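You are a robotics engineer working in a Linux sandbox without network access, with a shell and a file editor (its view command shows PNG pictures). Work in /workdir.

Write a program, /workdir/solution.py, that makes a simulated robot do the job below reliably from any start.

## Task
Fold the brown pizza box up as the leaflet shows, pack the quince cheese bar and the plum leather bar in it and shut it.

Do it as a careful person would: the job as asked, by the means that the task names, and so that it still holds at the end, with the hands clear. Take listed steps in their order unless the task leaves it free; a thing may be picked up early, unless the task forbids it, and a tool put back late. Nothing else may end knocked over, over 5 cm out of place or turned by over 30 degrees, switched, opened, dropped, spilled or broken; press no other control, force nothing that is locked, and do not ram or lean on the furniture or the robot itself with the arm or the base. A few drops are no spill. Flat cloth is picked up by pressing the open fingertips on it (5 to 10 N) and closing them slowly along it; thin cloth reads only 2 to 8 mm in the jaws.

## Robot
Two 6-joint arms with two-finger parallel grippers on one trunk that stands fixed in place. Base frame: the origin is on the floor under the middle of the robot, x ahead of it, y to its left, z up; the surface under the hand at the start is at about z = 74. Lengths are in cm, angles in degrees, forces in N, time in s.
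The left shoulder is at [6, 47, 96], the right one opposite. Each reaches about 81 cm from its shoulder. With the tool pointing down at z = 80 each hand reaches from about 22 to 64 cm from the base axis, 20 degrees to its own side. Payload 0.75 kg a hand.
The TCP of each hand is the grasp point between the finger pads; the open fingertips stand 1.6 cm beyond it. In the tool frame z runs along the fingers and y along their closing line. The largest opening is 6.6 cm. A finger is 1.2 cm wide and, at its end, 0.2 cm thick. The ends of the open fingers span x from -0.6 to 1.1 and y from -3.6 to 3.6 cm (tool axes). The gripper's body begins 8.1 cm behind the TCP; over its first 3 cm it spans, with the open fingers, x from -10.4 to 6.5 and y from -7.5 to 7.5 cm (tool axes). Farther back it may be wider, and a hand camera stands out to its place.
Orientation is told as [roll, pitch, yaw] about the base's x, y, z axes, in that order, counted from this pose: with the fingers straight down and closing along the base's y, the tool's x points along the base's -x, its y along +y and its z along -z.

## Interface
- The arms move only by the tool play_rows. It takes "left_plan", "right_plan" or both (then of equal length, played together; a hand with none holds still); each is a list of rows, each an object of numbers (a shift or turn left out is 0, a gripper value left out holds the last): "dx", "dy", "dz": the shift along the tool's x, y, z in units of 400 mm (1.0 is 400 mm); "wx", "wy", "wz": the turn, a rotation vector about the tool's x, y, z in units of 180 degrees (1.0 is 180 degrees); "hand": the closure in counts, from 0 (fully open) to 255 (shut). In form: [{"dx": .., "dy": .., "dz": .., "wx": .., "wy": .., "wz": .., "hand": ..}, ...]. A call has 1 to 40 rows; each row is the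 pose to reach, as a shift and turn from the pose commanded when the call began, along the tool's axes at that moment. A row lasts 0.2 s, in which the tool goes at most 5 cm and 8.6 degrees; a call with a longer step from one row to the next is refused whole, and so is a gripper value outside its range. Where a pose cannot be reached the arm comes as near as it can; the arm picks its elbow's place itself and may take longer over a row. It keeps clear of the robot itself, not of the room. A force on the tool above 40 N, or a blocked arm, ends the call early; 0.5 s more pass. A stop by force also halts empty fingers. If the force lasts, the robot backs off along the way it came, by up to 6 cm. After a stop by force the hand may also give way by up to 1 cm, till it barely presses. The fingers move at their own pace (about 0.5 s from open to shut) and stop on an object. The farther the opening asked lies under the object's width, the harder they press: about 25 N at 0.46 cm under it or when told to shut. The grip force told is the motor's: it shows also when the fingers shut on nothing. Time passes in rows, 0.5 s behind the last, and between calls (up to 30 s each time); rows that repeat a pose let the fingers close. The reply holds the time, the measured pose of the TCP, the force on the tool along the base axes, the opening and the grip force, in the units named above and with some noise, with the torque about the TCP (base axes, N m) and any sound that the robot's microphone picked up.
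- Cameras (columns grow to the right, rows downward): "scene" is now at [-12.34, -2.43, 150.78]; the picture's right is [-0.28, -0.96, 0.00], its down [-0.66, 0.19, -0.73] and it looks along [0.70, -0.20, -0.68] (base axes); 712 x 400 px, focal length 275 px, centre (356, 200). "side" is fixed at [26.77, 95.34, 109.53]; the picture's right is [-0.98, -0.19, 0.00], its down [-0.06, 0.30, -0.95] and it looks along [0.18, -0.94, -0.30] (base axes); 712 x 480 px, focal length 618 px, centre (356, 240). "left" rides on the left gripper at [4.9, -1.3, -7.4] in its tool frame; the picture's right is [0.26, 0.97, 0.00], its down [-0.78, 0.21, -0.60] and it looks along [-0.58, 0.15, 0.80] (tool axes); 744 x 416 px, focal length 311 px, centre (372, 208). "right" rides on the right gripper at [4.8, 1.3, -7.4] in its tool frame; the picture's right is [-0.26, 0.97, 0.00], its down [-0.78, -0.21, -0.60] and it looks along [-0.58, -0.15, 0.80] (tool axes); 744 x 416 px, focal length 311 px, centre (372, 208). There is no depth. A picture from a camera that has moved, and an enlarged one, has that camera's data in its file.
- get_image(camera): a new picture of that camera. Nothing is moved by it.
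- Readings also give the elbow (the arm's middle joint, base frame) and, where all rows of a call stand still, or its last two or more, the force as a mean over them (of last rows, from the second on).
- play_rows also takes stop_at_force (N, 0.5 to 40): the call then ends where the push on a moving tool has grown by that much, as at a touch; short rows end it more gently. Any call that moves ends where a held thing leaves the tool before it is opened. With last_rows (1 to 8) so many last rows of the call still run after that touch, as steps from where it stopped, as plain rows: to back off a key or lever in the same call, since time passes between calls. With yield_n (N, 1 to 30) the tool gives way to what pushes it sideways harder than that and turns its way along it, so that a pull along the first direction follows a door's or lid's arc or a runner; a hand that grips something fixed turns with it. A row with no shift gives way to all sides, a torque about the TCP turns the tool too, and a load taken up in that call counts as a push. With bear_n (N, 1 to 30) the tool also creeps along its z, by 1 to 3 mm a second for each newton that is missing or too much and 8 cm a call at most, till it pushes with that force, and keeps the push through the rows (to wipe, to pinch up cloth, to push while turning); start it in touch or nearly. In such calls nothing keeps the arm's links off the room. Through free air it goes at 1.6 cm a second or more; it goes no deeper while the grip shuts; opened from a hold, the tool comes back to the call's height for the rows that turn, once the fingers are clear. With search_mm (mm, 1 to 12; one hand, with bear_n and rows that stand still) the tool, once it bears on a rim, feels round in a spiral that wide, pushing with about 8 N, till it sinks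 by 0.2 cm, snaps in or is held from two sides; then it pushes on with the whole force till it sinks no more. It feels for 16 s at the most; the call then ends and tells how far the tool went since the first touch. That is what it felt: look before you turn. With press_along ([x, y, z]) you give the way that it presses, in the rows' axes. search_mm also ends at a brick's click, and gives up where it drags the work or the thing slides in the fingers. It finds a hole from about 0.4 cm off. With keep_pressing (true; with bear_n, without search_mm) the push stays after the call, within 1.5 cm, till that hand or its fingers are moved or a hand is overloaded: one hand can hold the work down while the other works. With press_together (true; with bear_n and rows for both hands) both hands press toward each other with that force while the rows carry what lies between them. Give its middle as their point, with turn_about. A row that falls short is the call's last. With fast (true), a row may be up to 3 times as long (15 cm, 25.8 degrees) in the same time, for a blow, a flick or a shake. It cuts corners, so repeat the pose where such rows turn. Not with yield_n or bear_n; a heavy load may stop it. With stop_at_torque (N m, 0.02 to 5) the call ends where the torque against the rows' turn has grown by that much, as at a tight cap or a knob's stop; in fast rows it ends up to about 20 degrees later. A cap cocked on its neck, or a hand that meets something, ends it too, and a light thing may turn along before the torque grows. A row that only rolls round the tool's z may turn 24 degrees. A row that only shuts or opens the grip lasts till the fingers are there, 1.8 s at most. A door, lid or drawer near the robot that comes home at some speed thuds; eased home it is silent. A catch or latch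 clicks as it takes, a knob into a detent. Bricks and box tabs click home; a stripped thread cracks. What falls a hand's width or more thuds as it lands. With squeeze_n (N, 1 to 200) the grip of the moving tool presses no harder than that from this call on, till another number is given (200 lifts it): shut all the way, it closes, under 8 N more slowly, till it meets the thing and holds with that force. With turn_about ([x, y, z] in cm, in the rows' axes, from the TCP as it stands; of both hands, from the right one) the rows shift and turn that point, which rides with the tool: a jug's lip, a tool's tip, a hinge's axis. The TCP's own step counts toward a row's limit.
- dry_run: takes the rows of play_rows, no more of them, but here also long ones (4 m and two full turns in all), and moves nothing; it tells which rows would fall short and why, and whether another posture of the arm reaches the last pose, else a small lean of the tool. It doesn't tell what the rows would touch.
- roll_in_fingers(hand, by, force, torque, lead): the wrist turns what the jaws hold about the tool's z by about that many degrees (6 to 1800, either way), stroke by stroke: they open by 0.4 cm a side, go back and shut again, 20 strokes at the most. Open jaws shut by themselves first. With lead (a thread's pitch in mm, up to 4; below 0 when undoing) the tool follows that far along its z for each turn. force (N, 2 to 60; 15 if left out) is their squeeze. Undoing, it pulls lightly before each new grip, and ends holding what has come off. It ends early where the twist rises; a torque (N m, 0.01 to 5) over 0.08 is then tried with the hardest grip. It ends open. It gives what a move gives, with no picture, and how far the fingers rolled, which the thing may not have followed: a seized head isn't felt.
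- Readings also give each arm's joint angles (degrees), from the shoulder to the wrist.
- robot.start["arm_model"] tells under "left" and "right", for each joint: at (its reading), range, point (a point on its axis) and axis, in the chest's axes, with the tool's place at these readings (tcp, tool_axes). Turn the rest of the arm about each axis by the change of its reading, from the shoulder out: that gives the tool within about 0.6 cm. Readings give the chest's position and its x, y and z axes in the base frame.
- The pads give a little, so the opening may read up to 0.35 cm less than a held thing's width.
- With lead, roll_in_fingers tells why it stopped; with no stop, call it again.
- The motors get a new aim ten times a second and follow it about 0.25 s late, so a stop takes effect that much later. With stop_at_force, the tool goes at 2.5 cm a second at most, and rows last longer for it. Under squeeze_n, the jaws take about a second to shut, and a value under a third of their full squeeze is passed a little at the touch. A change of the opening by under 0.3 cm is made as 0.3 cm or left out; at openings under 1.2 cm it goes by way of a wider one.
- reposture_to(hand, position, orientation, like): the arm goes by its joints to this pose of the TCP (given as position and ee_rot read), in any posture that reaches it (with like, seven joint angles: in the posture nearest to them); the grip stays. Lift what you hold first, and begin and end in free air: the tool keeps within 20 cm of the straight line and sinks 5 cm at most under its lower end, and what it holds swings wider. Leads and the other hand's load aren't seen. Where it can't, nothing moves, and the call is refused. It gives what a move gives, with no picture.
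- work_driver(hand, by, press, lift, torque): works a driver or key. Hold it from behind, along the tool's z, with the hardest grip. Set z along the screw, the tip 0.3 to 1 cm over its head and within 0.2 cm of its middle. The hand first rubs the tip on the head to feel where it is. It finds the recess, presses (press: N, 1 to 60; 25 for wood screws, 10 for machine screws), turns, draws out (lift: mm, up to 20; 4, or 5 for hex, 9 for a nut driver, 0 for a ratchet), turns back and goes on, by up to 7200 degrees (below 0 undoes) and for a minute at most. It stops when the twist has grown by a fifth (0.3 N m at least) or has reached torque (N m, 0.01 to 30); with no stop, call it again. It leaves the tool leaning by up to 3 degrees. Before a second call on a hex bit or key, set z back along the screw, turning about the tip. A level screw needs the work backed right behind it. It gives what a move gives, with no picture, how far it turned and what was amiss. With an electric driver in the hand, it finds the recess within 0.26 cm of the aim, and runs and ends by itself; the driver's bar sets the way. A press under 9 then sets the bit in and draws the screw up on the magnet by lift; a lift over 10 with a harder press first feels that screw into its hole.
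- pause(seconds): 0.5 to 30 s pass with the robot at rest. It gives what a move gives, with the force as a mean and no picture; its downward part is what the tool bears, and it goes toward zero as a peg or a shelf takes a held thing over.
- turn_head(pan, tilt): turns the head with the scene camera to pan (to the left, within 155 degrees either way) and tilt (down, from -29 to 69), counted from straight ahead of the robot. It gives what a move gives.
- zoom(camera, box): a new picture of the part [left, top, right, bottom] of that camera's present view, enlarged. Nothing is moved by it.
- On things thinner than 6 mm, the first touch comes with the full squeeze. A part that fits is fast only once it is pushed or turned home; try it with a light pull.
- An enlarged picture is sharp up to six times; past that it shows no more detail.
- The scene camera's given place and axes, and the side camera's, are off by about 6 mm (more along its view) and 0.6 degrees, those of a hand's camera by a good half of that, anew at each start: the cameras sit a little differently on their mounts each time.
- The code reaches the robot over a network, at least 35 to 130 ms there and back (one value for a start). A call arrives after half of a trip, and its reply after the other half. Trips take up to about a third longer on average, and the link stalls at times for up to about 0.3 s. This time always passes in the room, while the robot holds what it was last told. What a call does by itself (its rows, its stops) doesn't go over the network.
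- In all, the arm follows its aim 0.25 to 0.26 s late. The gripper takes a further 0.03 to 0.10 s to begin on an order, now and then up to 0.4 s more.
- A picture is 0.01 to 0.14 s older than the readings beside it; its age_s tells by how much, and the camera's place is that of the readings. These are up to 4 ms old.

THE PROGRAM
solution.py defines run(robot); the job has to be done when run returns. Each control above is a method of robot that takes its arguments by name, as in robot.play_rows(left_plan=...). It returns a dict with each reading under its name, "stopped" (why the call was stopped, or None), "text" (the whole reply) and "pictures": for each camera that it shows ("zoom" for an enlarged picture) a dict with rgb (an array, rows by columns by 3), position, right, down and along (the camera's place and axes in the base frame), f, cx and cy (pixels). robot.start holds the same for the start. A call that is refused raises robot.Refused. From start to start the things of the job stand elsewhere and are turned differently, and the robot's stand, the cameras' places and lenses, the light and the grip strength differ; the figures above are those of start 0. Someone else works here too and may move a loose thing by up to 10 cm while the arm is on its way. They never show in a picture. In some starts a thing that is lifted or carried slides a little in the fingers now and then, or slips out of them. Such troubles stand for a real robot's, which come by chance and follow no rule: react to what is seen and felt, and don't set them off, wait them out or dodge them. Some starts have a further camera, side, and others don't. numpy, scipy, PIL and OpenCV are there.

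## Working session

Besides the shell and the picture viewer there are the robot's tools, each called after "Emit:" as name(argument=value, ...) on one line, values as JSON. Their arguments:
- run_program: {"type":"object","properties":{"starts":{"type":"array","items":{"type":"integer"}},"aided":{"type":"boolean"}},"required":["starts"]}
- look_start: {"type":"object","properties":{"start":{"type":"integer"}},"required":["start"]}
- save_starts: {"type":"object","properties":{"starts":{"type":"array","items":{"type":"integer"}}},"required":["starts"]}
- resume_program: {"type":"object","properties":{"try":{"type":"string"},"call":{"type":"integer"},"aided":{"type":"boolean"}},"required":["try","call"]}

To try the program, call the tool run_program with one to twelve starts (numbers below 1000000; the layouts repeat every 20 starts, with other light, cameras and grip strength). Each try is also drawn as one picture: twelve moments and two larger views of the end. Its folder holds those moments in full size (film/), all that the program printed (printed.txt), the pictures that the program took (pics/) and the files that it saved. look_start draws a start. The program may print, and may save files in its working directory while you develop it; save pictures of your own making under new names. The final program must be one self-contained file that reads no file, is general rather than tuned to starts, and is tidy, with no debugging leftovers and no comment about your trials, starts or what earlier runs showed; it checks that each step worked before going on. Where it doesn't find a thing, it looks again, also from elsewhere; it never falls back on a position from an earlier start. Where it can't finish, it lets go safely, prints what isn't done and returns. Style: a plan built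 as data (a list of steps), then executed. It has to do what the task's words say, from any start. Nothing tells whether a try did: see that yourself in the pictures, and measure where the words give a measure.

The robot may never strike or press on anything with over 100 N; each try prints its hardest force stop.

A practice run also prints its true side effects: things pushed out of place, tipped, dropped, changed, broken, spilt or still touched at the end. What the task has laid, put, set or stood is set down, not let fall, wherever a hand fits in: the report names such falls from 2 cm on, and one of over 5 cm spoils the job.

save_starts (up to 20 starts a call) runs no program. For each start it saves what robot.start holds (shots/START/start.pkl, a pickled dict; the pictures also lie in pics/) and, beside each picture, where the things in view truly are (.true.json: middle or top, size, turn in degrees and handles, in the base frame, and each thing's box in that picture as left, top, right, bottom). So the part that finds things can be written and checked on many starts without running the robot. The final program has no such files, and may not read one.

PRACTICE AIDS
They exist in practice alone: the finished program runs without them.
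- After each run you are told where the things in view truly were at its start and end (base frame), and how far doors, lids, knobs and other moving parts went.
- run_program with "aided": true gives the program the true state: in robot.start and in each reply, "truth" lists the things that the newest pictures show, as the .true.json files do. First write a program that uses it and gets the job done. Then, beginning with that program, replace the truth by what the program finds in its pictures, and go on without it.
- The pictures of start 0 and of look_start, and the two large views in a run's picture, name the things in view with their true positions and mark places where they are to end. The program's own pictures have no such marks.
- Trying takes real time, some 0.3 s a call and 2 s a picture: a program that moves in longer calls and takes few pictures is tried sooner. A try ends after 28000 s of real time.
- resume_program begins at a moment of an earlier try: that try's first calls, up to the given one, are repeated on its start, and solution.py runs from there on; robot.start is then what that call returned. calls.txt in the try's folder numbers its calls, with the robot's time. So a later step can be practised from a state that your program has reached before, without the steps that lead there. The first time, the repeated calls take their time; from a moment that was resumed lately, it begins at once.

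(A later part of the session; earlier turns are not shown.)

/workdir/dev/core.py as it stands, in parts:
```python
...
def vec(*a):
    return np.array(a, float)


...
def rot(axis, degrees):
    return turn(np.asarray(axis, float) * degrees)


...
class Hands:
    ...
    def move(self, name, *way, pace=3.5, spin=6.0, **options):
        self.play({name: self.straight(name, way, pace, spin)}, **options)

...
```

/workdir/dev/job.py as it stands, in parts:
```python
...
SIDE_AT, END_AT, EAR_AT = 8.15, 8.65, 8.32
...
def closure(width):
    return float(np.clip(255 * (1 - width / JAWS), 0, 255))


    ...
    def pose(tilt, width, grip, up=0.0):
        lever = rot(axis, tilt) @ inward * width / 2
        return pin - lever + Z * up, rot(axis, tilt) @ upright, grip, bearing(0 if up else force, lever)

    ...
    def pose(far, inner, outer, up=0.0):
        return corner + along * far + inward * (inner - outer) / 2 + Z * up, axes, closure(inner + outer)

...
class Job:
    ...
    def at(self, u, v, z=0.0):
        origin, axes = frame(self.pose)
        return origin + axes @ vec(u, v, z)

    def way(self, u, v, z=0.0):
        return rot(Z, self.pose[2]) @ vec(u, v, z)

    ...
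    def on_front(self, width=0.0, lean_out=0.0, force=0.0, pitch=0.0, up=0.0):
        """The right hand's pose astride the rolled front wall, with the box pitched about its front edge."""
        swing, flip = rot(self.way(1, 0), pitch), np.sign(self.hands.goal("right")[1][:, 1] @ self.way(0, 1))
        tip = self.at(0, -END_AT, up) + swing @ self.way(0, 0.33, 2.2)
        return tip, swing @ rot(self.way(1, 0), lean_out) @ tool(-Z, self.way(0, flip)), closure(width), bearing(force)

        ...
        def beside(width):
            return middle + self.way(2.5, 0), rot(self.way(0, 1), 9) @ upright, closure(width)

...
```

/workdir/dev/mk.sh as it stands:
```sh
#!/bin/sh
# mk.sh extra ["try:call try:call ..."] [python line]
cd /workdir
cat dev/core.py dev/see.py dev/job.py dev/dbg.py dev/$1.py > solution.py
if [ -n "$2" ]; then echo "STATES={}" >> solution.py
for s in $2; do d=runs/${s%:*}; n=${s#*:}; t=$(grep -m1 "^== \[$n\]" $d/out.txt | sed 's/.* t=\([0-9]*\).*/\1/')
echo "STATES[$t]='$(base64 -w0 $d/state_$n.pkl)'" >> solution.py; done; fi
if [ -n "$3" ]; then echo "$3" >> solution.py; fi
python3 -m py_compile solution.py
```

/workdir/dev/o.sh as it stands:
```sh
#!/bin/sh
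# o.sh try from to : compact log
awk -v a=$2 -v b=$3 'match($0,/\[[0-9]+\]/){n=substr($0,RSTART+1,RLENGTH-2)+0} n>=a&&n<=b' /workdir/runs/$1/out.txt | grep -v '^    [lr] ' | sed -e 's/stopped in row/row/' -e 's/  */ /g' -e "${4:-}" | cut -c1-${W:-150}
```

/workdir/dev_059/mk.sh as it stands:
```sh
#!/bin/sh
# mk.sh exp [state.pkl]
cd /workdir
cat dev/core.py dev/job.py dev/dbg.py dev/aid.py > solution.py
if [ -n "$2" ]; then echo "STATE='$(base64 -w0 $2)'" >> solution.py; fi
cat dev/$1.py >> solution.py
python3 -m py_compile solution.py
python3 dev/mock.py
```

```bash
cd /workdir; for s in 30 38 34 25 33; do echo "--- $s"; tail -8 runs/081_start$s/out.txt | grep -E "pushed|in l|shut l|look" | sed -e 's/FBE.*IW=[0-9]*//' -e 's/NBE.*WT=[0-9]*//' | cut -c1-170; done; ls runs/081_start30; cat runs/081_start30/printed.txt
```

```text
--- 30
  [578] look 35.2,-12.7,3.7 err 0.1,0.1,-0.3 mis 0.000 WT=89(82) IW=100(97) BW=90 L=64(61) FFE=92(90) NFE=93(90)
  [582] pushed l:e -0.0,0.1,-0.1 F -1,3,3 o0.0 r:e 0.2,-0.4,0.1 F -8,-5,4 o0.0 | BW=86  L=68 LF=100  @35.0,-12.4 4 t0
  [583] in l:e -0.0,0.2,0.0 F -9,15,5 o0.0 r:e 0.2,-0.2,0.1 F 0,-2,5 o0.0 | BW=87  L=79 LF=105  @35.0,-12.3 4 t0
  [585] shut l:e -0.0,0.0,0.1 F -6,11,6 o0.0 | BW=88  L=90 LF=90  @35.0,-12.3 4 t0
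  [588] look 35.2,-12.6,3.8 err 0.1,0.2,-0.2 mis 0.000 WT=88(82) IW=100(97) BW=88 L=91 LF=90 FFE=97(90) NS=93(89) NFE=96(90)
--- 38
  [648] look 35.1,-12.9,2.3 err 0.1,0.1,0.5 mis 0.000 IW=105(98) BW=90 L=64(61) FFE=93(90) NFE=93(90)
  [652] pushed l:e -0.0,0.0,-0.3 F 1,0,5 o0.0 r:e 0.2,-0.4,-0.2 F -7,-6,4 o0.0 | BW=86  L=70 LF=102  @35.2,-12.9 2 t0
  [653] in l:e 0.1,0.1,-0.2 F -8,13,5 o0.0 r:e 0.4,-0.3,-0.1 F 2,-3,4 o0.0 | BW=87  L=81 LF=105  @35.2,-12.7 2 t0
  [655] shut l:e 0.2,0.0,-0.0 F -7,11,6 o0.0 | BW=89  L=91 LF=89  @35.2,-12.7 2 t0
  [658] look 35.1,-12.6,2.3 err 0.1,0.2,0.5 mis 0.000 IW=105(98) BW=88 L=90 LF=90 FFE=99(90) NFE=100(90)
--- 34
  [622] look 35.3,-13.2,4.2 err 0.0,0.1,0.1 mis 0.000 WT=73(83) IW=106(97) BW=90 L=64(60) FFE=93(90) NFE=94(90)
  [626] pushed l:e 0.2,0.1,-0.3 F -2,4,4 o0.03 r:e 0.2,-0.4,0.2 F -7,-6,5 o0.0 | BW=86  L=69 LF=100  @34.8,-12.9 4 t0
  [627] in l:e 0.3,0.2,-0.1 F -8,13,5 o0.03 r:e 0.4,-0.4,0.2 F -2,-1,3 o0.0 | BW=87  L=80 LF=104  @34.8,-12.7 4 t0
  [629] shut l:e 0.3,0.1,0.1 F -4,7,4 o0.03 | BW=89  L=90 LF=90  @34.8,-12.7 4 t0
  [632] look 35.3,-13.0,4.4 err 0.1,0.1,0.4 mis 0.000 WT=73(83) IW=106(97) BW=89 L=89 LF=90 FFE=98(90) NS=93(89) NFE=98(90)
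--- 25
  [634] look 35.6,-13.0,4.0 err -0.0,0.1,-0.3 mis 0.000 IW=108(96) BW=90 L=64(61) FFE=92(90)
  [637] pushed l:e 0.1,-0.1,-0.0 F -9,14,2 o0.0 r:e 0.3,-0.4,-0.1 F -8,-6,4 o0.0 | BW=86  L=68 LF=101  @35.3,-13.1 4 t0
  [638] in l:e 0.1,0.0,0.1 F -7,15,4 o0.0 r:e 0.4,-0.2,-0.0 F 2,-2,5 o0.0 | BW=87  L=79 LF=102  @35.3,-12.9 4 t0
  [640] shut l:e 0.1,-0.1,0.1 F -6,12,6 o0.0 | BW=88  L=90 LF=89  @35.3,-12.9 4 t0
  [643] look 35.6,-12.7,4.2 err -0.0,0.2,-0.1 mis 0.000 IW=112(96) BW=89 L=90 LF=90 FFE=96(90) NS=94(89) NFE=98(90)
--- 33
  [617] look 35.2,-12.3,4.2 err 0.0,0.1,0.4 mis 0.000 WT=78(83) IW=101(96) BW=90 L=64 FFE=94(90) NFE=93(90)
  [620] pushed l:e -0.1,0.1,-0.2 F 2,-2,4 o0.0 r:e 0.3,-0.4,0.0 F -7,-6,4 o0.0 | BW=85  L=69 LF=102  @34.7,-12.9 3 t0
  [621] in l:e -0.0,0.2,-0.2 F -8,14,6 o0.0 r:e 0.4,-0.2,0.2 F 3,-2,4 o0.0 | BW=87  L=81 LF=104  @34.8,-12.6 3 t0
  [623] shut l:e -0.0,0.0,-0.0 F -7,12,4 o0.0 | BW=90  L=91 LF=89  @34.8,-12.6 3 t0
  [626] look 35.2,-12.0,4.2 err -0.1,0.1,0.4 mis 0.001 WT=78(83) IW=101(96) BW=88 L=90 LF=90 FFE=99(90) NS=92(89) NFE=100(90)
calls.txt
film
film.png
log.pkl
out.txt
pics
printed.txt
solution.py
state_0.pkl
state_103.pkl
state_115.pkl
state_129.pkl
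state_141.pkl
state_170.pkl
state_202.pkl
state_216.pkl
state_230.pkl
state_256.pkl
state_275.pkl
state_309.pkl
state_335.pkl
state_350.pkl
state_373.pkl
state_400.pkl
state_422.pkl
state_438.pkl
state_470.pkl
state_5.pkl
state_504.pkl
state_527.pkl
state_539.pkl
state_551.pkl
state_563.pkl
state_57.pkl
state_70.pkl
[225] Could not fold the near side up at this go: stopped (right hand): the held thing left the tool; the commanded pose is now the meas
[588] The box is folded, packed and shut.
```

```bash
cd /workdir; export OMP_NUM_THREADS=1 OPENBLAS_NUM_THREADS=1; python3 - <<'E'
import sys
sys.path.insert(0,'/workdir/dev'); from ed import E
e=E('job')
e.rep('''        def beside(width):
            return middle + self.way(2.5, 0), rot(self.way(0, 1), 9) @ upright, closure(width)
''','''        def leaning(width):
            return middle, rot(self.way(0, 1), 14) @ upright, closure(width)
''')
e.rep('self.at(-5, 0.55 - END_AT + aside','self.at(-6.6, 0.55 - END_AT + aside')
e.rep('beside(1.8), *[beside(0.95)] * 4','leaning(1.8), *[leaning(0.95)] * 4')
e.rep('*[beside(1.8)] * 3','*[leaning(1.8)] * 3')
e.rep('(78, 80, 82, 84, 86, 88, 89, 89, 89)','(78, 80, 82, 84, 86, 88, 90, 90, 90)')
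E
sh dev/mk.sh plain; timeout 550 python3 dev/mock.py 17 7 2>&1 | tail -20 | cut -c1-170
```

```text
17 plays 527 p [ 56. -18.  90.] q [ 50. -33.   0.] ok
   MOCK: roll the front wall ov hands 1.2 apart in play 351
   MOCK: roll the front wall ov hands 0.3 apart in play 352
   MOCK: roll the front wall ov body low/near left [25.9 -5.1 77.2] [ 16.6 -14.4  85.2]
7 plays 525 p [ 50. -33.   0.] q [ 32. -44.   0.] ok
   MOCK: roll the front wall ov hands 1.2 apart in play 349
   MOCK: roll the front wall ov hands 0.3 apart in play 350
   MOCK: roll the front wall ov body low/near left [25.9 -5.1 77.2] [ 16.6 -14.4  85.2]
```

```bash
cd /workdir; export OMP_NUM_THREADS=1 OPENBLAS_NUM_THREADS=1; python3 - <<'E'
import sys
sys.path.insert(0,'/workdir/dev'); from ed import E
e=E('job')
e.rep('''        h, (middle, upright, *_) = self.hands, self.on_front(up=-0.5)
''','''        self.pose = np.r_[RIDGE_AT, self.pose[1:]]
        h, (middle, upright, *_) = self.hands, self.on_front(up=-0.5)
''')
e.rep('h.move("right", *[self.on_front(1.8, up=-0.5)] * 3, leaning(1.8)','h.move("right", self.on_front(up=-0.5), *[self.on_front(1.8, up=-0.5)] * 3, leaning(1.8)')
e.rep('''"""While the right hand keeps the rolled wall shut, the left fingertips press on its top."""''','''"""The right hand slides the box to where both hands fit and keeps the rolled wall shut; the left fingertips press on its top."""''')
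e.rep('HANDY = vec(42, -32)','HANDY, RIDGE_AT = vec(42, -32), 37.5')
E
sh dev/mk.sh plain; timeout 550 python3 dev/mock.py 17 7 2>&1 | tail -20 | cut -c1-170;  sh dev/mk.sh plain "081_start37:420 081_start27:434 081_start36:401" "STOP=('fold the back',)"
```

```text
17 plays 531 p [ 56. -18.  90.] q [ 50. -33.   0.] ok
   MOCK: roll the front wall ov hands 1.2 apart in play 351
   MOCK: roll the front wall ov hands 0.3 apart in play 352
7 plays 529 p [ 50. -33.   0.] q [ 32. -44.   0.] ok
   MOCK: roll the front wall ov hands 1.2 apart in play 349
   MOCK: roll the front wall ov hands 0.3 apart in play 350
```

Emit:
resume_program(try="081_start27", call=434, aided=true)

```text
start 27: the program ran to its end; ended at 909 s after 50 calls; force stops 1, the hardest at 40 N; side effects: none; picture: runs/083_start27/film.png
truly, at the start (base frame, cm): brown pizza box middle [40.4, -0.6, 74.1], turned -13.0 degrees; quince cheese bar middle [22.9, -22.2, 74.8], turned 150.0 degrees; brown pizza box inside top [40.5, -0.4, 74.3], turned -13.0 degrees; plum leather bar middle [46.5, -25.1, 74.8], turned -68.0 degrees; brown pizza box left side middle [29.6, 1.9, 74.1], turned to -0.0 degrees (shut 90.0, open 0.0); brown pizza box left back ear middle [32.1, 12.8, 74.1], turned to 0.0 degrees (shut 90.0, open 0.0); brown pizza box back wall middle [43.0, 10.7, 74.1], turned to -0.0 degrees (shut 90.0, open 0.0); brown pizza box left front ear middle [27.2, -9.1, 74.1], turned to -0.0 degrees (shut 90.0, open 0.0); brown pizza box front wall middle [37.9, -11.9, 74.1], turned to -0.0 degrees (shut 90.0, open 0.0); brown pizza box right side middle [51.2, -3.0, 74.1], turned to -0.0 degrees (shut 90.0, open 0.0); brown pizza box inner wall middle [36.5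, -18.2, 74.1], turned to -0.0 degrees (shut 90.0, open 0.0); brown pizza box right back ear middle [53.7, 8.0, 74.1], turned to 0.0 degrees (shut 90.0, open 0.0); brown pizza box wall top middle [37.2, -15.0, 74.1], turned to -0.0 degrees (shut 90.0, open 0.0); brown pizza box left lid wing middle [35.8, 24.0, 74.1], turned to 0.0 degrees (shut 90.0, open 0.0); brown pizza box lid middle [45.4, 21.5, 74.1], turned to 0.0 degrees (shut 90.0, open 0.0); brown pizza box right front ear middle [48.7, -14.0, 74.1], turned to -0.0 degrees (shut 90.0, open 0.0)
truly, at the end (base frame, cm): brown pizza box middle [36.9, 1.6, 74.2], turned 2.0 degrees; quince cheese bar middle [30.6, -43.8, 74.8], turned -90.0 degrees; brown pizza box inside top [36.9, 1.8, 74.3], turned 2.0 degrees; plum leather bar middle [50.3, -32.7, 74.8], turned -90.0 degrees; brown pizza box lid flap middle [35.8, 34.8, 74.2], turned to 0.1 degrees (shut 90.0, open 0.0); brown pizza box left lid wing middle [26.2, 24.3, 74.2], turned to 0.1 degrees (shut 90.0, open 0.0); brown pizza box lid middle [36.2, 24.2, 74.1], turned to 0.0 degrees (shut 90.0, open 0.0); brown pizza box right lid wing middle [46.1, 24.9, 74.2], turned to 0.1 degrees (shut 90.0, open 0.0); brown pizza box back wall middle [36.5, 13.2, 74.1], turned to -0.0 degrees (shut 90.0, open 0.0); brown pizza box left back ear middle [31.4, 9.7, 77.1], turned to 92.1 degrees (shut 90.0, open 0.0); brown pizza box wall top middle [37.2, -6.7, 80.0], turned to 79.6 degrees (shut 90.0, open 0.0); brown pizza box right back ear middle [41.9, 10.0, 77.1], turned to 91.3 degrees (shut 90.0, open 0.0); brown pizza box left front ear middle [31.9, -6.9, 77.1], turned to 89.6 degrees (shut 90.0, open 0.0); brown pizza box front wall middle [37.2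, -7.0, 77.1], turned to 89.6 degrees (shut 90.0, open 0.0); brown pizza box inner wall middle [37.2, -6.3, 77.2], turned to 99.6 degrees (shut 90.0, open 0.0); brown pizza box right front ear middle [42.4, -6.5, 77.1], turned to 89.6 degrees (shut 90.0, open 0.0)
truly, parts that move: brown pizza box left side turns from 90 (shut) to 0 (open) degrees: -0 at the start, -0 to 150 on the way, 88.9 at the end; brown pizza box left back ear turns from 90 (shut) to 0 (open) degrees: 0 at the start, -29.6 to 172 on the way, 92.1 at the end; brown pizza box back wall turns from 90 (shut) to 0 (open) degrees: -0 at the start, -2.3 to 0.5 on the way, -0 at the end; brown pizza box left front ear turns from 90 (shut) to 0 (open) degrees: -0 at the start, -29.5 to 172 on the way, 89.6 at the end; brown pizza box front wall turns from 90 (shut) to 0 (open) degrees: -0 at the start, -2 to 90.5 on the way, 89.6 at the end; brown pizza box right side turns from 90 (shut) to 0 (open) degrees: -0 at the start, -0 to 149.6 on the way, 88.9 at the end; brown pizza box inner wall turns from 90 (shut) to 0 (open) degrees: -0 at the start, -0 to 133.7 on the way, 99.6 at the end; brown pizza box right back ear turns from 90 (shut) to 0 (open) degrees: 0 at the start, -28.3 to 172 on the way, 91.3 at the end
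[484] STOP
```

Emit:
resume_program(try="081_start36", call=401, aided=true)

```text
start 36: the program ran to its end; ended at 862 s after 57 calls; force stops 1, the hardest at 40 N; side effects: none; picture: runs/084_start36/film.png
truly, at the start (base frame, cm): brown pizza box middle [32.2, 7.8, 74.1], turned 18.0 degrees; quince cheese bar middle [57.9, -11.2, 74.8], turned -58.0 degrees; brown pizza box inside top [32.1, 8.0, 74.3], turned 18.0 degrees; plum leather bar middle [41.0, -17.9, 74.8], turned -20.0 degrees; brown pizza box right side middle [42.7, 11.2, 74.1], turned to -0.0 degrees (shut 90.0, open 0.0); brown pizza box back wall middle [28.6, 18.8, 74.1], turned to -0.0 degrees (shut 90.0, open 0.0); brown pizza box inner wall middle [37.7, -9.4, 74.1], turned to -0.0 degrees (shut 90.0, open 0.0); brown pizza box right back ear middle [39.2, 21.9, 74.1], turned to 0.0 degrees (shut 90.0, open 0.0); brown pizza box left side middle [21.6, 4.4, 74.1], turned to -0.0 degrees (shut 90.0, open 0.0); brown pizza box wall top middle [36.7, -6.3, 74.1], turned to -0.0 degrees (shut 90.0, open 0.0); brown pizza box front wall middle [35.7, -3.2, 74.1], turned to -0.0 degrees (shut 90.0, open 0.0); brown pizza box left back ear middle [18.2, 15.1, 74.1], turned to 0.0 degrees (shut 90.0, open 0.0); brown pizza box right front ear middle [46.2, 0.5, 74.1], turned to -0.0 degrees (shut 90.0, open 0.0); brown pizza box left front ear middle [25.1, -6.3, 74.1], turned to -0.0 degrees (shut 90.0, open 0.0); brown pizza box lid middle [25.2, 29.3, 74.1], turned to 0.0 degrees (shut 90.0, open 0.0); brown pizza box right lid wing middle [34.6, 32.7, 74.1], turned to 0.0 degrees (shut 90.0, open 0.0)
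truly, at the end (base frame, cm): brown pizza box middle [34.9, 1.1, 74.2], turned -1.0 degrees; quince cheese bar middle [57.9, -11.2, 74.8], turned -58.0 degrees; brown pizza box inside top [34.9, 1.2, 74.3], turned -1.0 degrees; plum leather bar middle [49.9, -33.1, 74.8], turned -92.0 degrees; brown pizza box lid flap middle [35.4, 34.3, 74.2], turned to 0.0 degrees (shut 90.0, open 0.0); brown pizza box left lid wing middle [25.3, 24.2, 74.2], turned to 0.1 degrees (shut 90.0, open 0.0); brown pizza box lid middle [35.2, 23.7, 74.1], turned to 0.1 degrees (shut 90.0, open 0.0); brown pizza box right lid wing middle [45.2, 23.9, 74.2], turned to 0.1 degrees (shut 90.0, open 0.0); brown pizza box back wall middle [35.0, 12.6, 74.2], turned to -0.1 degrees (shut 90.0, open 0.0); brown pizza box wall top middle [34.7, -7.3, 80.0], turned to 79.0 degrees (shut 90.0, open 0.0); brown pizza box left back ear middle [29.7, 9.4, 77.1], turned to 92.3 degrees (shut 90.0, open 0.0); brown pizza box front wall middle [34.7, -7.6, 77.1], turned to 89.6 degrees (shut 90.0, open 0.0); brown pizza box left front ear middle [29.4, -7.2, 77.1], turned to 89.6 degrees (shut 90.0, open 0.0); brown pizza box right back ear middle [40.3, 9.2, 77.1], turned to 91.6 degrees (shut 90.0, open 0.0); brown pizza box inner wall middle [34.7, -6.9, 77.2], turned to 100.1 degrees (shut 90.0, open 0.0); brown pizza box right front ear middle [40.0, -7.4, 77.1], turned to 89.6 degrees (shut 90.0, open 0.0)
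truly, parts that move: brown pizza box right side turns from 90 (shut) to 0 (open) degrees: -0 at the start, -0 to 148.3 on the way, 88.8 at the end; brown pizza box back wall turns from 90 (shut) to 0 (open) degrees: -0 at the start, -2.1 to 0.5 on the way, -0.1 at the end; brown pizza box inner wall turns from 90 (shut) to 0 (open) degrees: -0 at the start, -0 to 107.2 on the way, 100.1 at the end; brown pizza box right back ear turns from 90 (shut) to 0 (open) degrees: 0 at the start, -25.4 to 172 on the way, 91.6 at the end; brown pizza box left side turns from 90 (shut) to 0 (open) degrees: -0 at the start, -0 to 149.8 on the way, 88.8 at the end; brown pizza box wall top turns from 90 (shut) to 0 (open) degrees: -0 at the start, -0.3 to 87.7 on the way, 79 at the end; brown pizza box front wall turns from 90 (shut) to 0 (open) degrees: -0 at the start, -3.9 to 91.4 on the way, 89.6 at the end; brown pizza box left back ear turns from 90 (shut) to 0 (open) degrees: 0 at the start, -29.5 to 172 on the way, 92.3 at the end
[419] Could not roll the front wall over the ears and lock its tabs at this go: stopped in row 13 (right hand): the force on the tool pa
[458] STOP
```

```bash
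cd /workdir; for r in 083_start27 084_start36; do echo "--- $r"; W=175 sh dev/o.sh $r 0 999 's/[FN]BE=[0-9]*//g'; done
```

```text
--- 083_start27
== [434] roll the front wall over the ears and lock its tabs t=815 |  FFE=93 IW=22  NFE=92 @35.9,1.3 1 t0
 [446] TEXT row 3 (right hand): the held thing left
 [449] risen r:e 0.1,0.1,-0.1 F -2,-2,6 o2.67 |  FFE=89 FaS=87 FW=86 IW=117  NFE=89 NS=87 WT=9 @35.8,1.4 1 t0
 [453] tucked r:e 0.0,0.2,0.5 F -8,-12,13 o2.78 |  FFE=90 FaS=88 FW=90 IW=134  NFE=90 NS=88 WT=14 @35.7,1.4 1 t0
 [454] pinched r:e 0.1,0.3,0.7 F -3,-7,10 o0.84 |  FFE=90 FaS=88 FW=90 IW=123  NFE=90 NS=88 WT=56 @35.8,1.6 1 t0
 [456] rock -3 r:e 0.1,0.6,0.6 F -5,-9,19 o0.81 |  FFE=90 FaS=89 FW=90 IW=120  NFE=90 NS=89 WT=60 @35.7,1.8 1 t0
 [457] rock -9 r:e 0.1,0.5,0.6 F -6,-12,19 o0.93 |  FFE=90 FaS=89 FW=90 IW=119  NFE=90 NS=89 WT=61 @35.7,1.8 1 t0
 [459] rock -3 r:e 0.0,0.6,0.5 F -5,-8,21 o0.81 |  FFE=90 FaS=89 FW=90 IW=119  NFE=90 NS=89 WT=60 @35.7,1.8 1 t0
 [460] rock -9 r:e 0.0,0.5,0.5 F -6,-12,22 o0.9 |  FFE=90 FaS=89 FW=90 IW=118  NFE=90 NS=89 WT=61 @35.7,1.8 1 t0
 [462] rock -3 r:e -0.0,0.6,0.4 F -6,-10,28 o0.81 |  FFE=90 FaS=89 FW=90 IW=119  NFE=90 NS=89 WT=61 @35.6,1.8 1 t0
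 [463] rock -9 r:e -0.0,0.6,0.4 F -9,-17,30 o0.9 |  FFE=90 FaS=89 FW=90 IW=118  NFE=90 NS=89 WT=62 @35.6,1.8 1 t0
 [465] beside r:e -0.3,0.3,-0.1 F -11,-13,3 o1.04 |  FFE=90 FaS=88 FW=90 IW=121  NFE=90 NS=88 WT=57 @37.0,1.4 2 t0
 [472] ridge l:e -0.0,-0.1,0.2 F -7,17,2 o0.0 r:e -0.3,0.3,-0.0 F -6,-8,3 o0.99 |  FFE=90 FaS=88 FW=90 IW=120  NFE=90 NS=88 WT=58 @37.0,1.5 2 t0
 [473] TEXT row 3 (right hand): the held thing left
 [475] ridge l:e -0.1,-0.0,0.0 F 1,-4,12 o0.0 r:e -0.3,0.3,-0.1 F 1,1,3 o0.96 |  FFE=90 FaS=88 FW=90 IW=118  NFE=90 NS=88 WT=60 @37.0,1.5 2 t0
 [476] ridge l:e -0.1,0.1,0.0 F 4,-8,17 o0.0 r:e -0.3,0.3,-0.1 F -0,0,2 o0.93 |  FFE=90 FaS=88 FW=90 IW=108  NFE=90 NS=88 WT=72 @37.0,1.5 2 t0
 [477] ridge l:e -0.1,0.1,0.0 F 7,-13,22 o0.0 r:e -0.3,0.3,-0.1 F 1,1,2 o0.93 |  FFE=90 FaS=89 FW=90 IW=104  NFE=90 NS=89 WT=77 @37.0,1.5 2 t0
 [478] TEXT None heard: click, click
 [478] ridge l:e -0.1,0.2,0.1 F -0,9,27 o0.0 r:e -0.3,0.4,-0.1 F 1,0,2 o0.96 |  FFE=90 FaS=89 FW=90 IW=100  NFE=90 NS=89 WT=80 @36.9,1.6 2 t0
 [481] pressed r:e -0.4,0.4,-0.1 F 11,15,-6 o1.83 |  FFE=90 FaS=89 FW=90 IW=100  NFE=90 NS=89 WT=80 @36.9,1.6 2 t0
 [484] look 36.6,1.3,1.4 err 0.1,0.0,0.3 mis 0.000 FW=91 WT=78 IW=113(100) FFE=93(90) NFE=93(90)
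== [484] fold the back wall up t=909 |  FFE=90 FaS=89 FW=90 IW=100  NFE=90 NS=89 WT=80 @36.9,1.6 2 t0
STOP
--- 084_start36
== [401] roll the front wall over the ears and lock its tabs t=753 |  FFE=93 IW=14  NFE=93 @35.8,0.8 1 t0
 [414] risen r:e -0.0,-0.0,1.0 F -13,-13,22 o2.72 |  FFE=100 FaS=84 FW=91 IW=37  NFE=106 NS=85 WT=57 @35.8,0.9 1 t0
 [418] TEXT row 13 (right hand): the force on the tool passed its limit at 40 N (the readings are fro
 [418] at stop r:e 0.5,0.4,3.6 F 4,4,2 o2.72 |  FFE=100 FaS=86 FW=91 IW=33  NFE=103 NS=87 WT=65 @36.3,1.8 1 t0
Could not roll the front wall over the ears and lock its tabs at this go: row 13 (right hand): the force on the tool passed its limit at 40 N (the readings are from after the 
 [423] look 36.5,4.0,1.2 err -0.0,0.0,-0.0 mis 0.000 FW=52 WT=53(36) IW=0(19)
 [424] look 36.5,4.0,1.2 err -0.0,-0.0,-0.0 mis 0.000 FW=52 WT=52(36) IW=1(19)
== [424] roll the front wall over the ears and lock its tabs t=793 |  FFE=93 FaS=83 FW=52 IW=19  NFE=93 NS=86 WT=36 @36.4,4.2 1 t0
 [431] dragged l:e -0.2,0.0,0.0 F -3,11,11 o6.6 |  FFE=92 FaS=83 FW=50 IW=19  NFE=92 NS=85 WT=36 @34.9,1.2 -1 t0
 [435] look 35.1,1.0,-0.5 err 0.0,0.0,0.1 mis 0.000 WT=53(36) IW=1(19)
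 [446] risen r:e 0.1,0.3,0.6 F -7,-5,15 o3.08 |  FFE=98 FaS=85 FW=88 IW=50  NFE=92 NS=85 WT=55 @34.9,1.2 -1 t0
 [450] tucked r:e 0.0,-0.3,-0.1 F -8,-10,5 o2.8 |  FFE=90 FaS=89 FW=88 IW=66  NFE=90 NS=89 WT=88 @34.9,0.8 -1 t0
 [451] pinched r:e -0.0,0.1,0.4 F -6,-8,8 o1.68 |  FFE=90 FaS=88 FW=90 IW=97  NFE=90 NS=89 WT=73 @34.9,0.8 -1 t0
 [453] rock -3 r:e 0.1,0.1,0.2 F -5,-8,17 o0.84 |  FFE=90 FaS=89 FW=90 IW=103  NFE=90 NS=89 WT=77 @34.9,1.2 -1 t0
 [454] TEXT None heard: click, click
 [454] rock -9 r:e 0.1,-0.0,0.1 F -10,-16,18 o1.04 |  FFE=90 FaS=89 FW=90 IW=101  NFE=90 NS=89 WT=79 @34.9,1.2 -1 t0
 [458] look 35.0,0.9,-0.4 err -0.0,0.0,-0.1 mis 0.000 FW=90 WT=71(79) IW=109(100) FFE=93(90) NFE=93(90)
== [458] fold the back wall up t=862 |  FFE=90 FaS=89 FW=90 IW=100  NFE=90 NS=89 WT=79 @34.9,1.1 -1 t0
STOP
```

```bash
cd /workdir
sh dev/mk.sh plain; tail -3 solution.py
```

```text
            if not carry_out(job,step): print('Not done',step.what); return
        print('ALL DONE',angles())
    except SystemExit: pass
```

Emit:
run_program(starts=[41,43,44,46,47,48,49,51,52,55,56,57], aided=true)

```text
start 41: the program ran to its end; ended at 1277 s after 636 calls; force stops 0; side effects: none; picture: runs/085_start41/film.png
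truly, at the start (base frame, cm): brown pizza box middle [28.3, 23.7, 74.1], turned 15.0 degrees; quince cheese bar middle [32.9, -3.7, 74.8], turned -55.0 degrees; brown pizza box inside top [28.2, 23.9, 74.3], turned 15.0 degrees; plum leather bar middle [44.8, -9.4, 74.8], turned 150.0 degrees; brown pizza box inner wall middle [32.9, 6.3, 74.1], turned to -0.0 degrees (shut 90.0, open 0.0); brown pizza box wall top middle [32.1, 9.4, 74.1], turned to -0.0 degrees (shut 90.0, open 0.0); brown pizza box front wall middle [31.3, 12.5, 74.1], turned to -0.0 degrees (shut 90.0, open 0.0); brown pizza box left front ear middle [20.5, 10.0, 74.1], turned to -0.0 degrees (shut 90.0, open 0.0); brown pizza box right back ear middle [36.1, 37.4, 74.1], turned to 0.0 degrees (shut 90.0, open 0.0); brown pizza box right front ear middle [41.9, 15.7, 74.1], turned to -0.0 degrees (shut 90.0, open 0.0); brown pizza box right lid wing middle [32.0, 48.5, 74.1], turned to 0.0 degrees (shut 90.0, open 0.0); brown pizza box left side middle [17.6, 20.9, 74.1], turned to -0.0 degrees (shut 90.0, open 0.0); brown pizza box right side middle [39.0, 26.6, 74.1], turned to -0.0 degrees (shut 90.0, open 0.0); brown pizza box back wall middle [25.3, 34.9, 74.1], turned to -0.0 degrees (shut 90.0, open 0.0); brown pizza box lid middle [22.5, 45.6, 74.1], turned to -0.0 degrees (shut 90.0, open 0.0); brown pizza box lid flap middle [19.8, 55.8, 74.1], turned to 0.0 degrees (shut 90.0, open 0.0)
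truly, at the end (base frame, cm): brown pizza box middle [36.1, -12.0, 74.1], turned 5.0 degrees; quince cheese bar middle [39.2, -11.3, 75.1], turned 7.0 degrees; brown pizza box inside top [36.0, -11.9, 74.3], turned 5.0 degrees; plum leather bar middle [33.4, -11.9, 75.1], turned -175.0 degrees; brown pizza box wall top middle [36.8, -20.3, 80.0], turned to 82.2 degrees (shut 90.0, open 0.0); brown pizza box left front ear middle [31.6, -20.8, 77.1], turned to 89.6 degrees (shut 90.0, open 0.0); brown pizza box front wall middle [36.9, -20.7, 77.1], turned to 89.6 degrees (shut 90.0, open 0.0); brown pizza box inner wall middle [36.8, -20.0, 77.2], turned to 97.0 degrees (shut 90.0, open 0.0); brown pizza box lid flap middle [36.7, -19.5, 77.5], turned to 88.1 degrees (shut 90.0, open 0.0); brown pizza box right front ear middle [42.0, -19.8, 77.1], turned to 89.6 degrees (shut 90.0, open 0.0); brown pizza box lid middle [36.0, -11.3, 80.0], turned to 91.7 degrees (shut 90.0, open 0.0); brown pizza box left lid wing middle [28.5, -12.4, 77.7], turned to 92.9 degrees (shut 90.0, open 0.0); brown pizza box left side middle [27.9, -12.8, 77.1], turned to 89.2 degrees (shut 90.0, open 0.0); brown pizza box right lid wing middle [43.6, -11.0, 77.7], turned to 93.1 degrees (shut 90.0, open 0.0); brown pizza box right side middle [44.2, -11.3, 77.1], turned to 89.2 degrees (shut 90.0, open 0.0); brown pizza box left back ear middle [30.1, -4.2, 77.1], turned to 90.0 degrees (shut 90.0, open 0.0)
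truly, parts that move: brown pizza box inner wall turns from 90 (shut) to 0 (open) degrees: -0 at the start, -0 to 104.2 on the way, 97 at the end; brown pizza box wall top turns from 90 (shut) to 0 (open) degrees: -0 at the start, -0.3 to 96.2 on the way, 82.2 at the end; brown pizza box front wall turns from 90 (shut) to 0 (open) degrees: -0 at the start, -2.8 to 90.4 on the way, 89.6 at the end; brown pizza box left front ear turns from 90 (shut) to 0 (open) degrees: -0 at the start, -30.5 to 172 on the way, 89.6 at the end; brown pizza box right back ear turns from 90 (shut) to 0 (open) degrees: 0 at the start, -33.4 to 172 on the way, 91.3 at the end; brown pizza box right front ear turns from 90 (shut) to 0 (open) degrees: -0 at the start, -33.1 to 172 on the way, 89.6 at the end; brown pizza box right lid wing turns from 90 (shut) to 0 (open) degrees: 0 at the start, 0 to 172 on the way, 93.1 at the end; brown pizza box left side turns from 90 (shut) to 0 (open) degrees: -0 at the start, -0 to 150.3 on the way, 89.2 at the end
[570] Could not pack the quince cheese bar at this go: the quince cheese bar is not between the fingers
[636] The box is folded, packed and shut.

start 43: the program ran to its end; ended at 1253 s after 656 calls; force stops 0; side effects: none; picture: runs/085_start43/film.png
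truly, at the start (base frame, cm): brown pizza box middle [32.0, 10.5, 74.1], turned -17.0 degrees; quince cheese bar middle [27.5, -15.1, 74.8], turned -73.0 degrees; brown pizza box inside top [32.0, 10.7, 74.3], turned -17.0 degrees; plum leather bar middle [37.1, -25.4, 74.8], turned -176.0 degrees; brown pizza box back wall middle [35.4, 21.6, 74.1], turned to -0.0 degrees (shut 90.0, open 0.0); brown pizza box right side middle [42.6, 7.3, 74.1], turned to -0.0 degrees (shut 90.0, open 0.0); brown pizza box left side middle [21.4, 13.7, 74.1], turned to -0.0 degrees (shut 90.0, open 0.0); brown pizza box right back ear middle [45.8, 18.0, 74.1], turned to 0.0 degrees (shut 90.0, open 0.0); brown pizza box left back ear middle [24.7, 24.5, 74.1], turned to 0.0 degrees (shut 90.0, open 0.0); brown pizza box front wall middle [28.6, -0.6, 74.1], turned to -0.0 degrees (shut 90.0, open 0.0); brown pizza box inner wall middle [26.7, -6.7, 74.1], turned to -0.0 degrees (shut 90.0, open 0.0); brown pizza box wall top middle [27.6, -3.7, 74.1], turned to -0.0 degrees (shut 90.0, open 0.0); brown pizza box right front ear middle [39.2, -3.5, 74.1], turned to -0.0 degrees (shut 90.0, open 0.0); brown pizza box left front ear middle [18.1, 3.0, 74.1], turned to -0.0 degrees (shut 90.0, open 0.0); brown pizza box lid middle [38.6, 32.1, 74.1], turned to 0.0 degrees (shut 90.0, open 0.0); pizza box leaflet middle [61.9, 8.3, 87.3], turned -87.0 degrees
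truly, at the end (base frame, cm): brown pizza box middle [35.3, -13.0, 74.1], turned 3.0 degrees; quince cheese bar middle [38.5, -12.6, 75.1], turned -178.0 degrees; brown pizza box inside top [35.3, -12.8, 74.3], turned 3.0 degrees; plum leather bar middle [32.6, -12.8, 75.1], turned -175.0 degrees; brown pizza box wall top middle [35.8, -21.3, 80.0], turned to 84.8 degrees (shut 90.0, open 0.0); brown pizza box left front ear middle [30.5, -21.6, 77.1], turned to 89.6 degrees (shut 90.0, open 0.0); brown pizza box front wall middle [35.8, -21.7, 77.1], turned to 89.5 degrees (shut 90.0, open 0.0); brown pizza box lid flap middle [35.7, -20.5, 77.9], turned to 88.8 degrees (shut 90.0, open 0.0); brown pizza box inner wall middle [35.7, -21.0, 77.1], turned to 94.5 degrees (shut 90.0, open 0.0); brown pizza box right front ear middle [41.0, -21.0, 77.1], turned to 89.6 degrees (shut 90.0, open 0.0); brown pizza box lid middle [35.2, -12.3, 80.1], turned to 90.9 degrees (shut 90.0, open 0.0); brown pizza box left lid wing middle [27.7, -13.1, 77.9], turned to 93.5 degrees (shut 90.0, open 0.0); brown pizza box left side middle [27.1, -13.5, 77.1], turned to 89.2 degrees (shut 90.0, open 0.0); brown pizza box right lid wing middle [42.8, -12.2, 77.9], turned to 93.8 degrees (shut 90.0, open 0.0); brown pizza box right side middle [43.4, -12.5, 77.1], turned to 89.2 degrees (shut 90.0, open 0.0); brown pizza box left back ear middle [29.5, -5.0, 77.1], turned to 90.0 degrees (shut 90.0, open 0.0)
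truly, parts that move: brown pizza box back wall turns from 90 (shut) to 0 (open) degrees: -0 at the start, -3 to 90.5 on the way, 87.8 at the end; brown pizza box right side turns from 90 (shut) to 0 (open) degrees: -0 at the start, -0 to 152.8 on the way, 89.2 at the end; brown pizza box left side turns from 90 (shut) to 0 (open) degrees: -0 at the start, -0 to 152.5 on the way, 89.2 at the end; brown pizza box right back ear turns from 90 (shut) to 0 (open) degrees: 0 at the start, -41.1 to 172 on the way, 91.7 at the end; brown pizza box left back ear turns from 90 (shut) to 0 (open) degrees: 0 at the start, -39.3 to 172 on the way, 90 at the end; brown pizza box front wall turns from 90 (shut) to 0 (open) degrees: -0 at the start, -1.3 to 90.4 on the way, 89.5 at the end; brown pizza box inner wall turns from 90 (shut) to 0 (open) degrees: -0 at the start, -0 to 100.9 on the way, 94.5 at the end; brown pizza box wall top turns from 90 (shut) to 0 (open) degrees: -0 at the start, -0.2 to 97.1 on the way, 84.8 at the end
[656] The box is folded, packed and shut.

start 44: the program ran to its end; ended at 941 s after 523 calls; force stops 0; side effects: none; picture: runs/085_start44/film.png
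truly, at the start (base frame, cm): brown pizza box middle [43.6, 7.5, 74.1], turned -14.0 degrees; quince cheese bar middle [50.6, -26.1, 74.8], turned 36.0 degrees; brown pizza box inside top [43.6, 7.6, 74.3], turned -14.0 degrees; plum leather bar middle [61.8, -9.4, 74.8], turned 165.0 degrees; brown pizza box inner wall middle [39.2, -10.0, 74.1], turned to -0.0 degrees (shut 90.0, open 0.0); brown pizza box left side middle [32.8, 10.1, 74.1], turned to -0.0 degrees (shut 90.0, open 0.0); brown pizza box wall top middle [40.0, -6.9, 74.1], turned to -0.0 degrees (shut 90.0, open 0.0); brown pizza box left back ear middle [35.5, 21.1, 74.1], turned to 0.0 degrees (shut 90.0, open 0.0); brown pizza box front wall middle [40.8, -3.8, 74.1], turned to -0.0 degrees (shut 90.0, open 0.0); brown pizza box left front ear middle [30.1, -0.8, 74.1], turned to -0.0 degrees (shut 90.0, open 0.0); brown pizza box back wall middle [46.3, 18.7, 74.1], turned to -0.0 degrees (shut 90.0, open 0.0); brown pizza box right front ear middle [51.6, -6.1, 74.1], turned to -0.0 degrees (shut 90.0, open 0.0); brown pizza box left lid wing middle [39.4, 32.2, 74.1], turned to 0.0 degrees (shut 90.0, open 0.0); brown pizza box right side middle [54.3, 4.8, 74.1], turned to -0.0 degrees (shut 90.0, open 0.0); brown pizza box lid middle [49.0, 29.4, 74.1], turned to 0.0 degrees (shut 90.0, open 0.0); brown pizza box right back ear middle [57.0, 15.7, 74.1], turned to 0.0 degrees (shut 90.0, open 0.0)
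truly, at the end (base frame, cm): brown pizza box middle [36.2, 1.5, 74.2], turned 3.0 degrees; quince cheese bar middle [50.5, -33.2, 74.8], turned 88.0 degrees; brown pizza box inside top [36.2, 1.7, 74.3], turned 3.0 degrees; plum leather bar middle [61.8, -9.4, 74.8], turned 165.0 degrees; brown pizza box lid flap middle [34.7, 34.7, 74.2], turned to 0.0 degrees (shut 90.0, open 0.0); brown pizza box lid middle [35.2, 24.1, 74.1], turned to 0.0 degrees (shut 90.0, open 0.0); brown pizza box left lid wing middle [25.2, 24.0, 74.2], turned to 0.1 degrees (shut 90.0, open 0.0); brown pizza box right lid wing middle [45.1, 25.0, 74.2], turned to 0.1 degrees (shut 90.0, open 0.0); brown pizza box inner wall middle [37.1, -16.5, 74.2], turned to 0.0 degrees (shut 90.0, open 0.0); brown pizza box back wall middle [35.7, 13.1, 74.2], turned to 0.0 degrees (shut 90.0, open 0.0); brown pizza box wall top middle [36.9, -13.3, 74.2], turned to 0.0 degrees (shut 90.0, open 0.0); brown pizza box left front ear middle [27.5, -10.0, 77.0], turned to -16.3 degrees (shut 90.0, open 0.0); brown pizza box left back ear middle [30.4, 9.5, 77.3], turned to 92.6 degrees (shut 90.0, open 0.0); brown pizza box right back ear middle [41.1, 10.0, 77.1], turned to 91.9 degrees (shut 90.0, open 0.0); brown pizza box front wall middle [36.8, -10.0, 74.2], turned to -0.0 degrees (shut 90.0, open 0.0); brown pizza box right front ear middle [45.9, -9.1, 77.0], turned to -18.5 degrees (shut 90.0, open 0.0)
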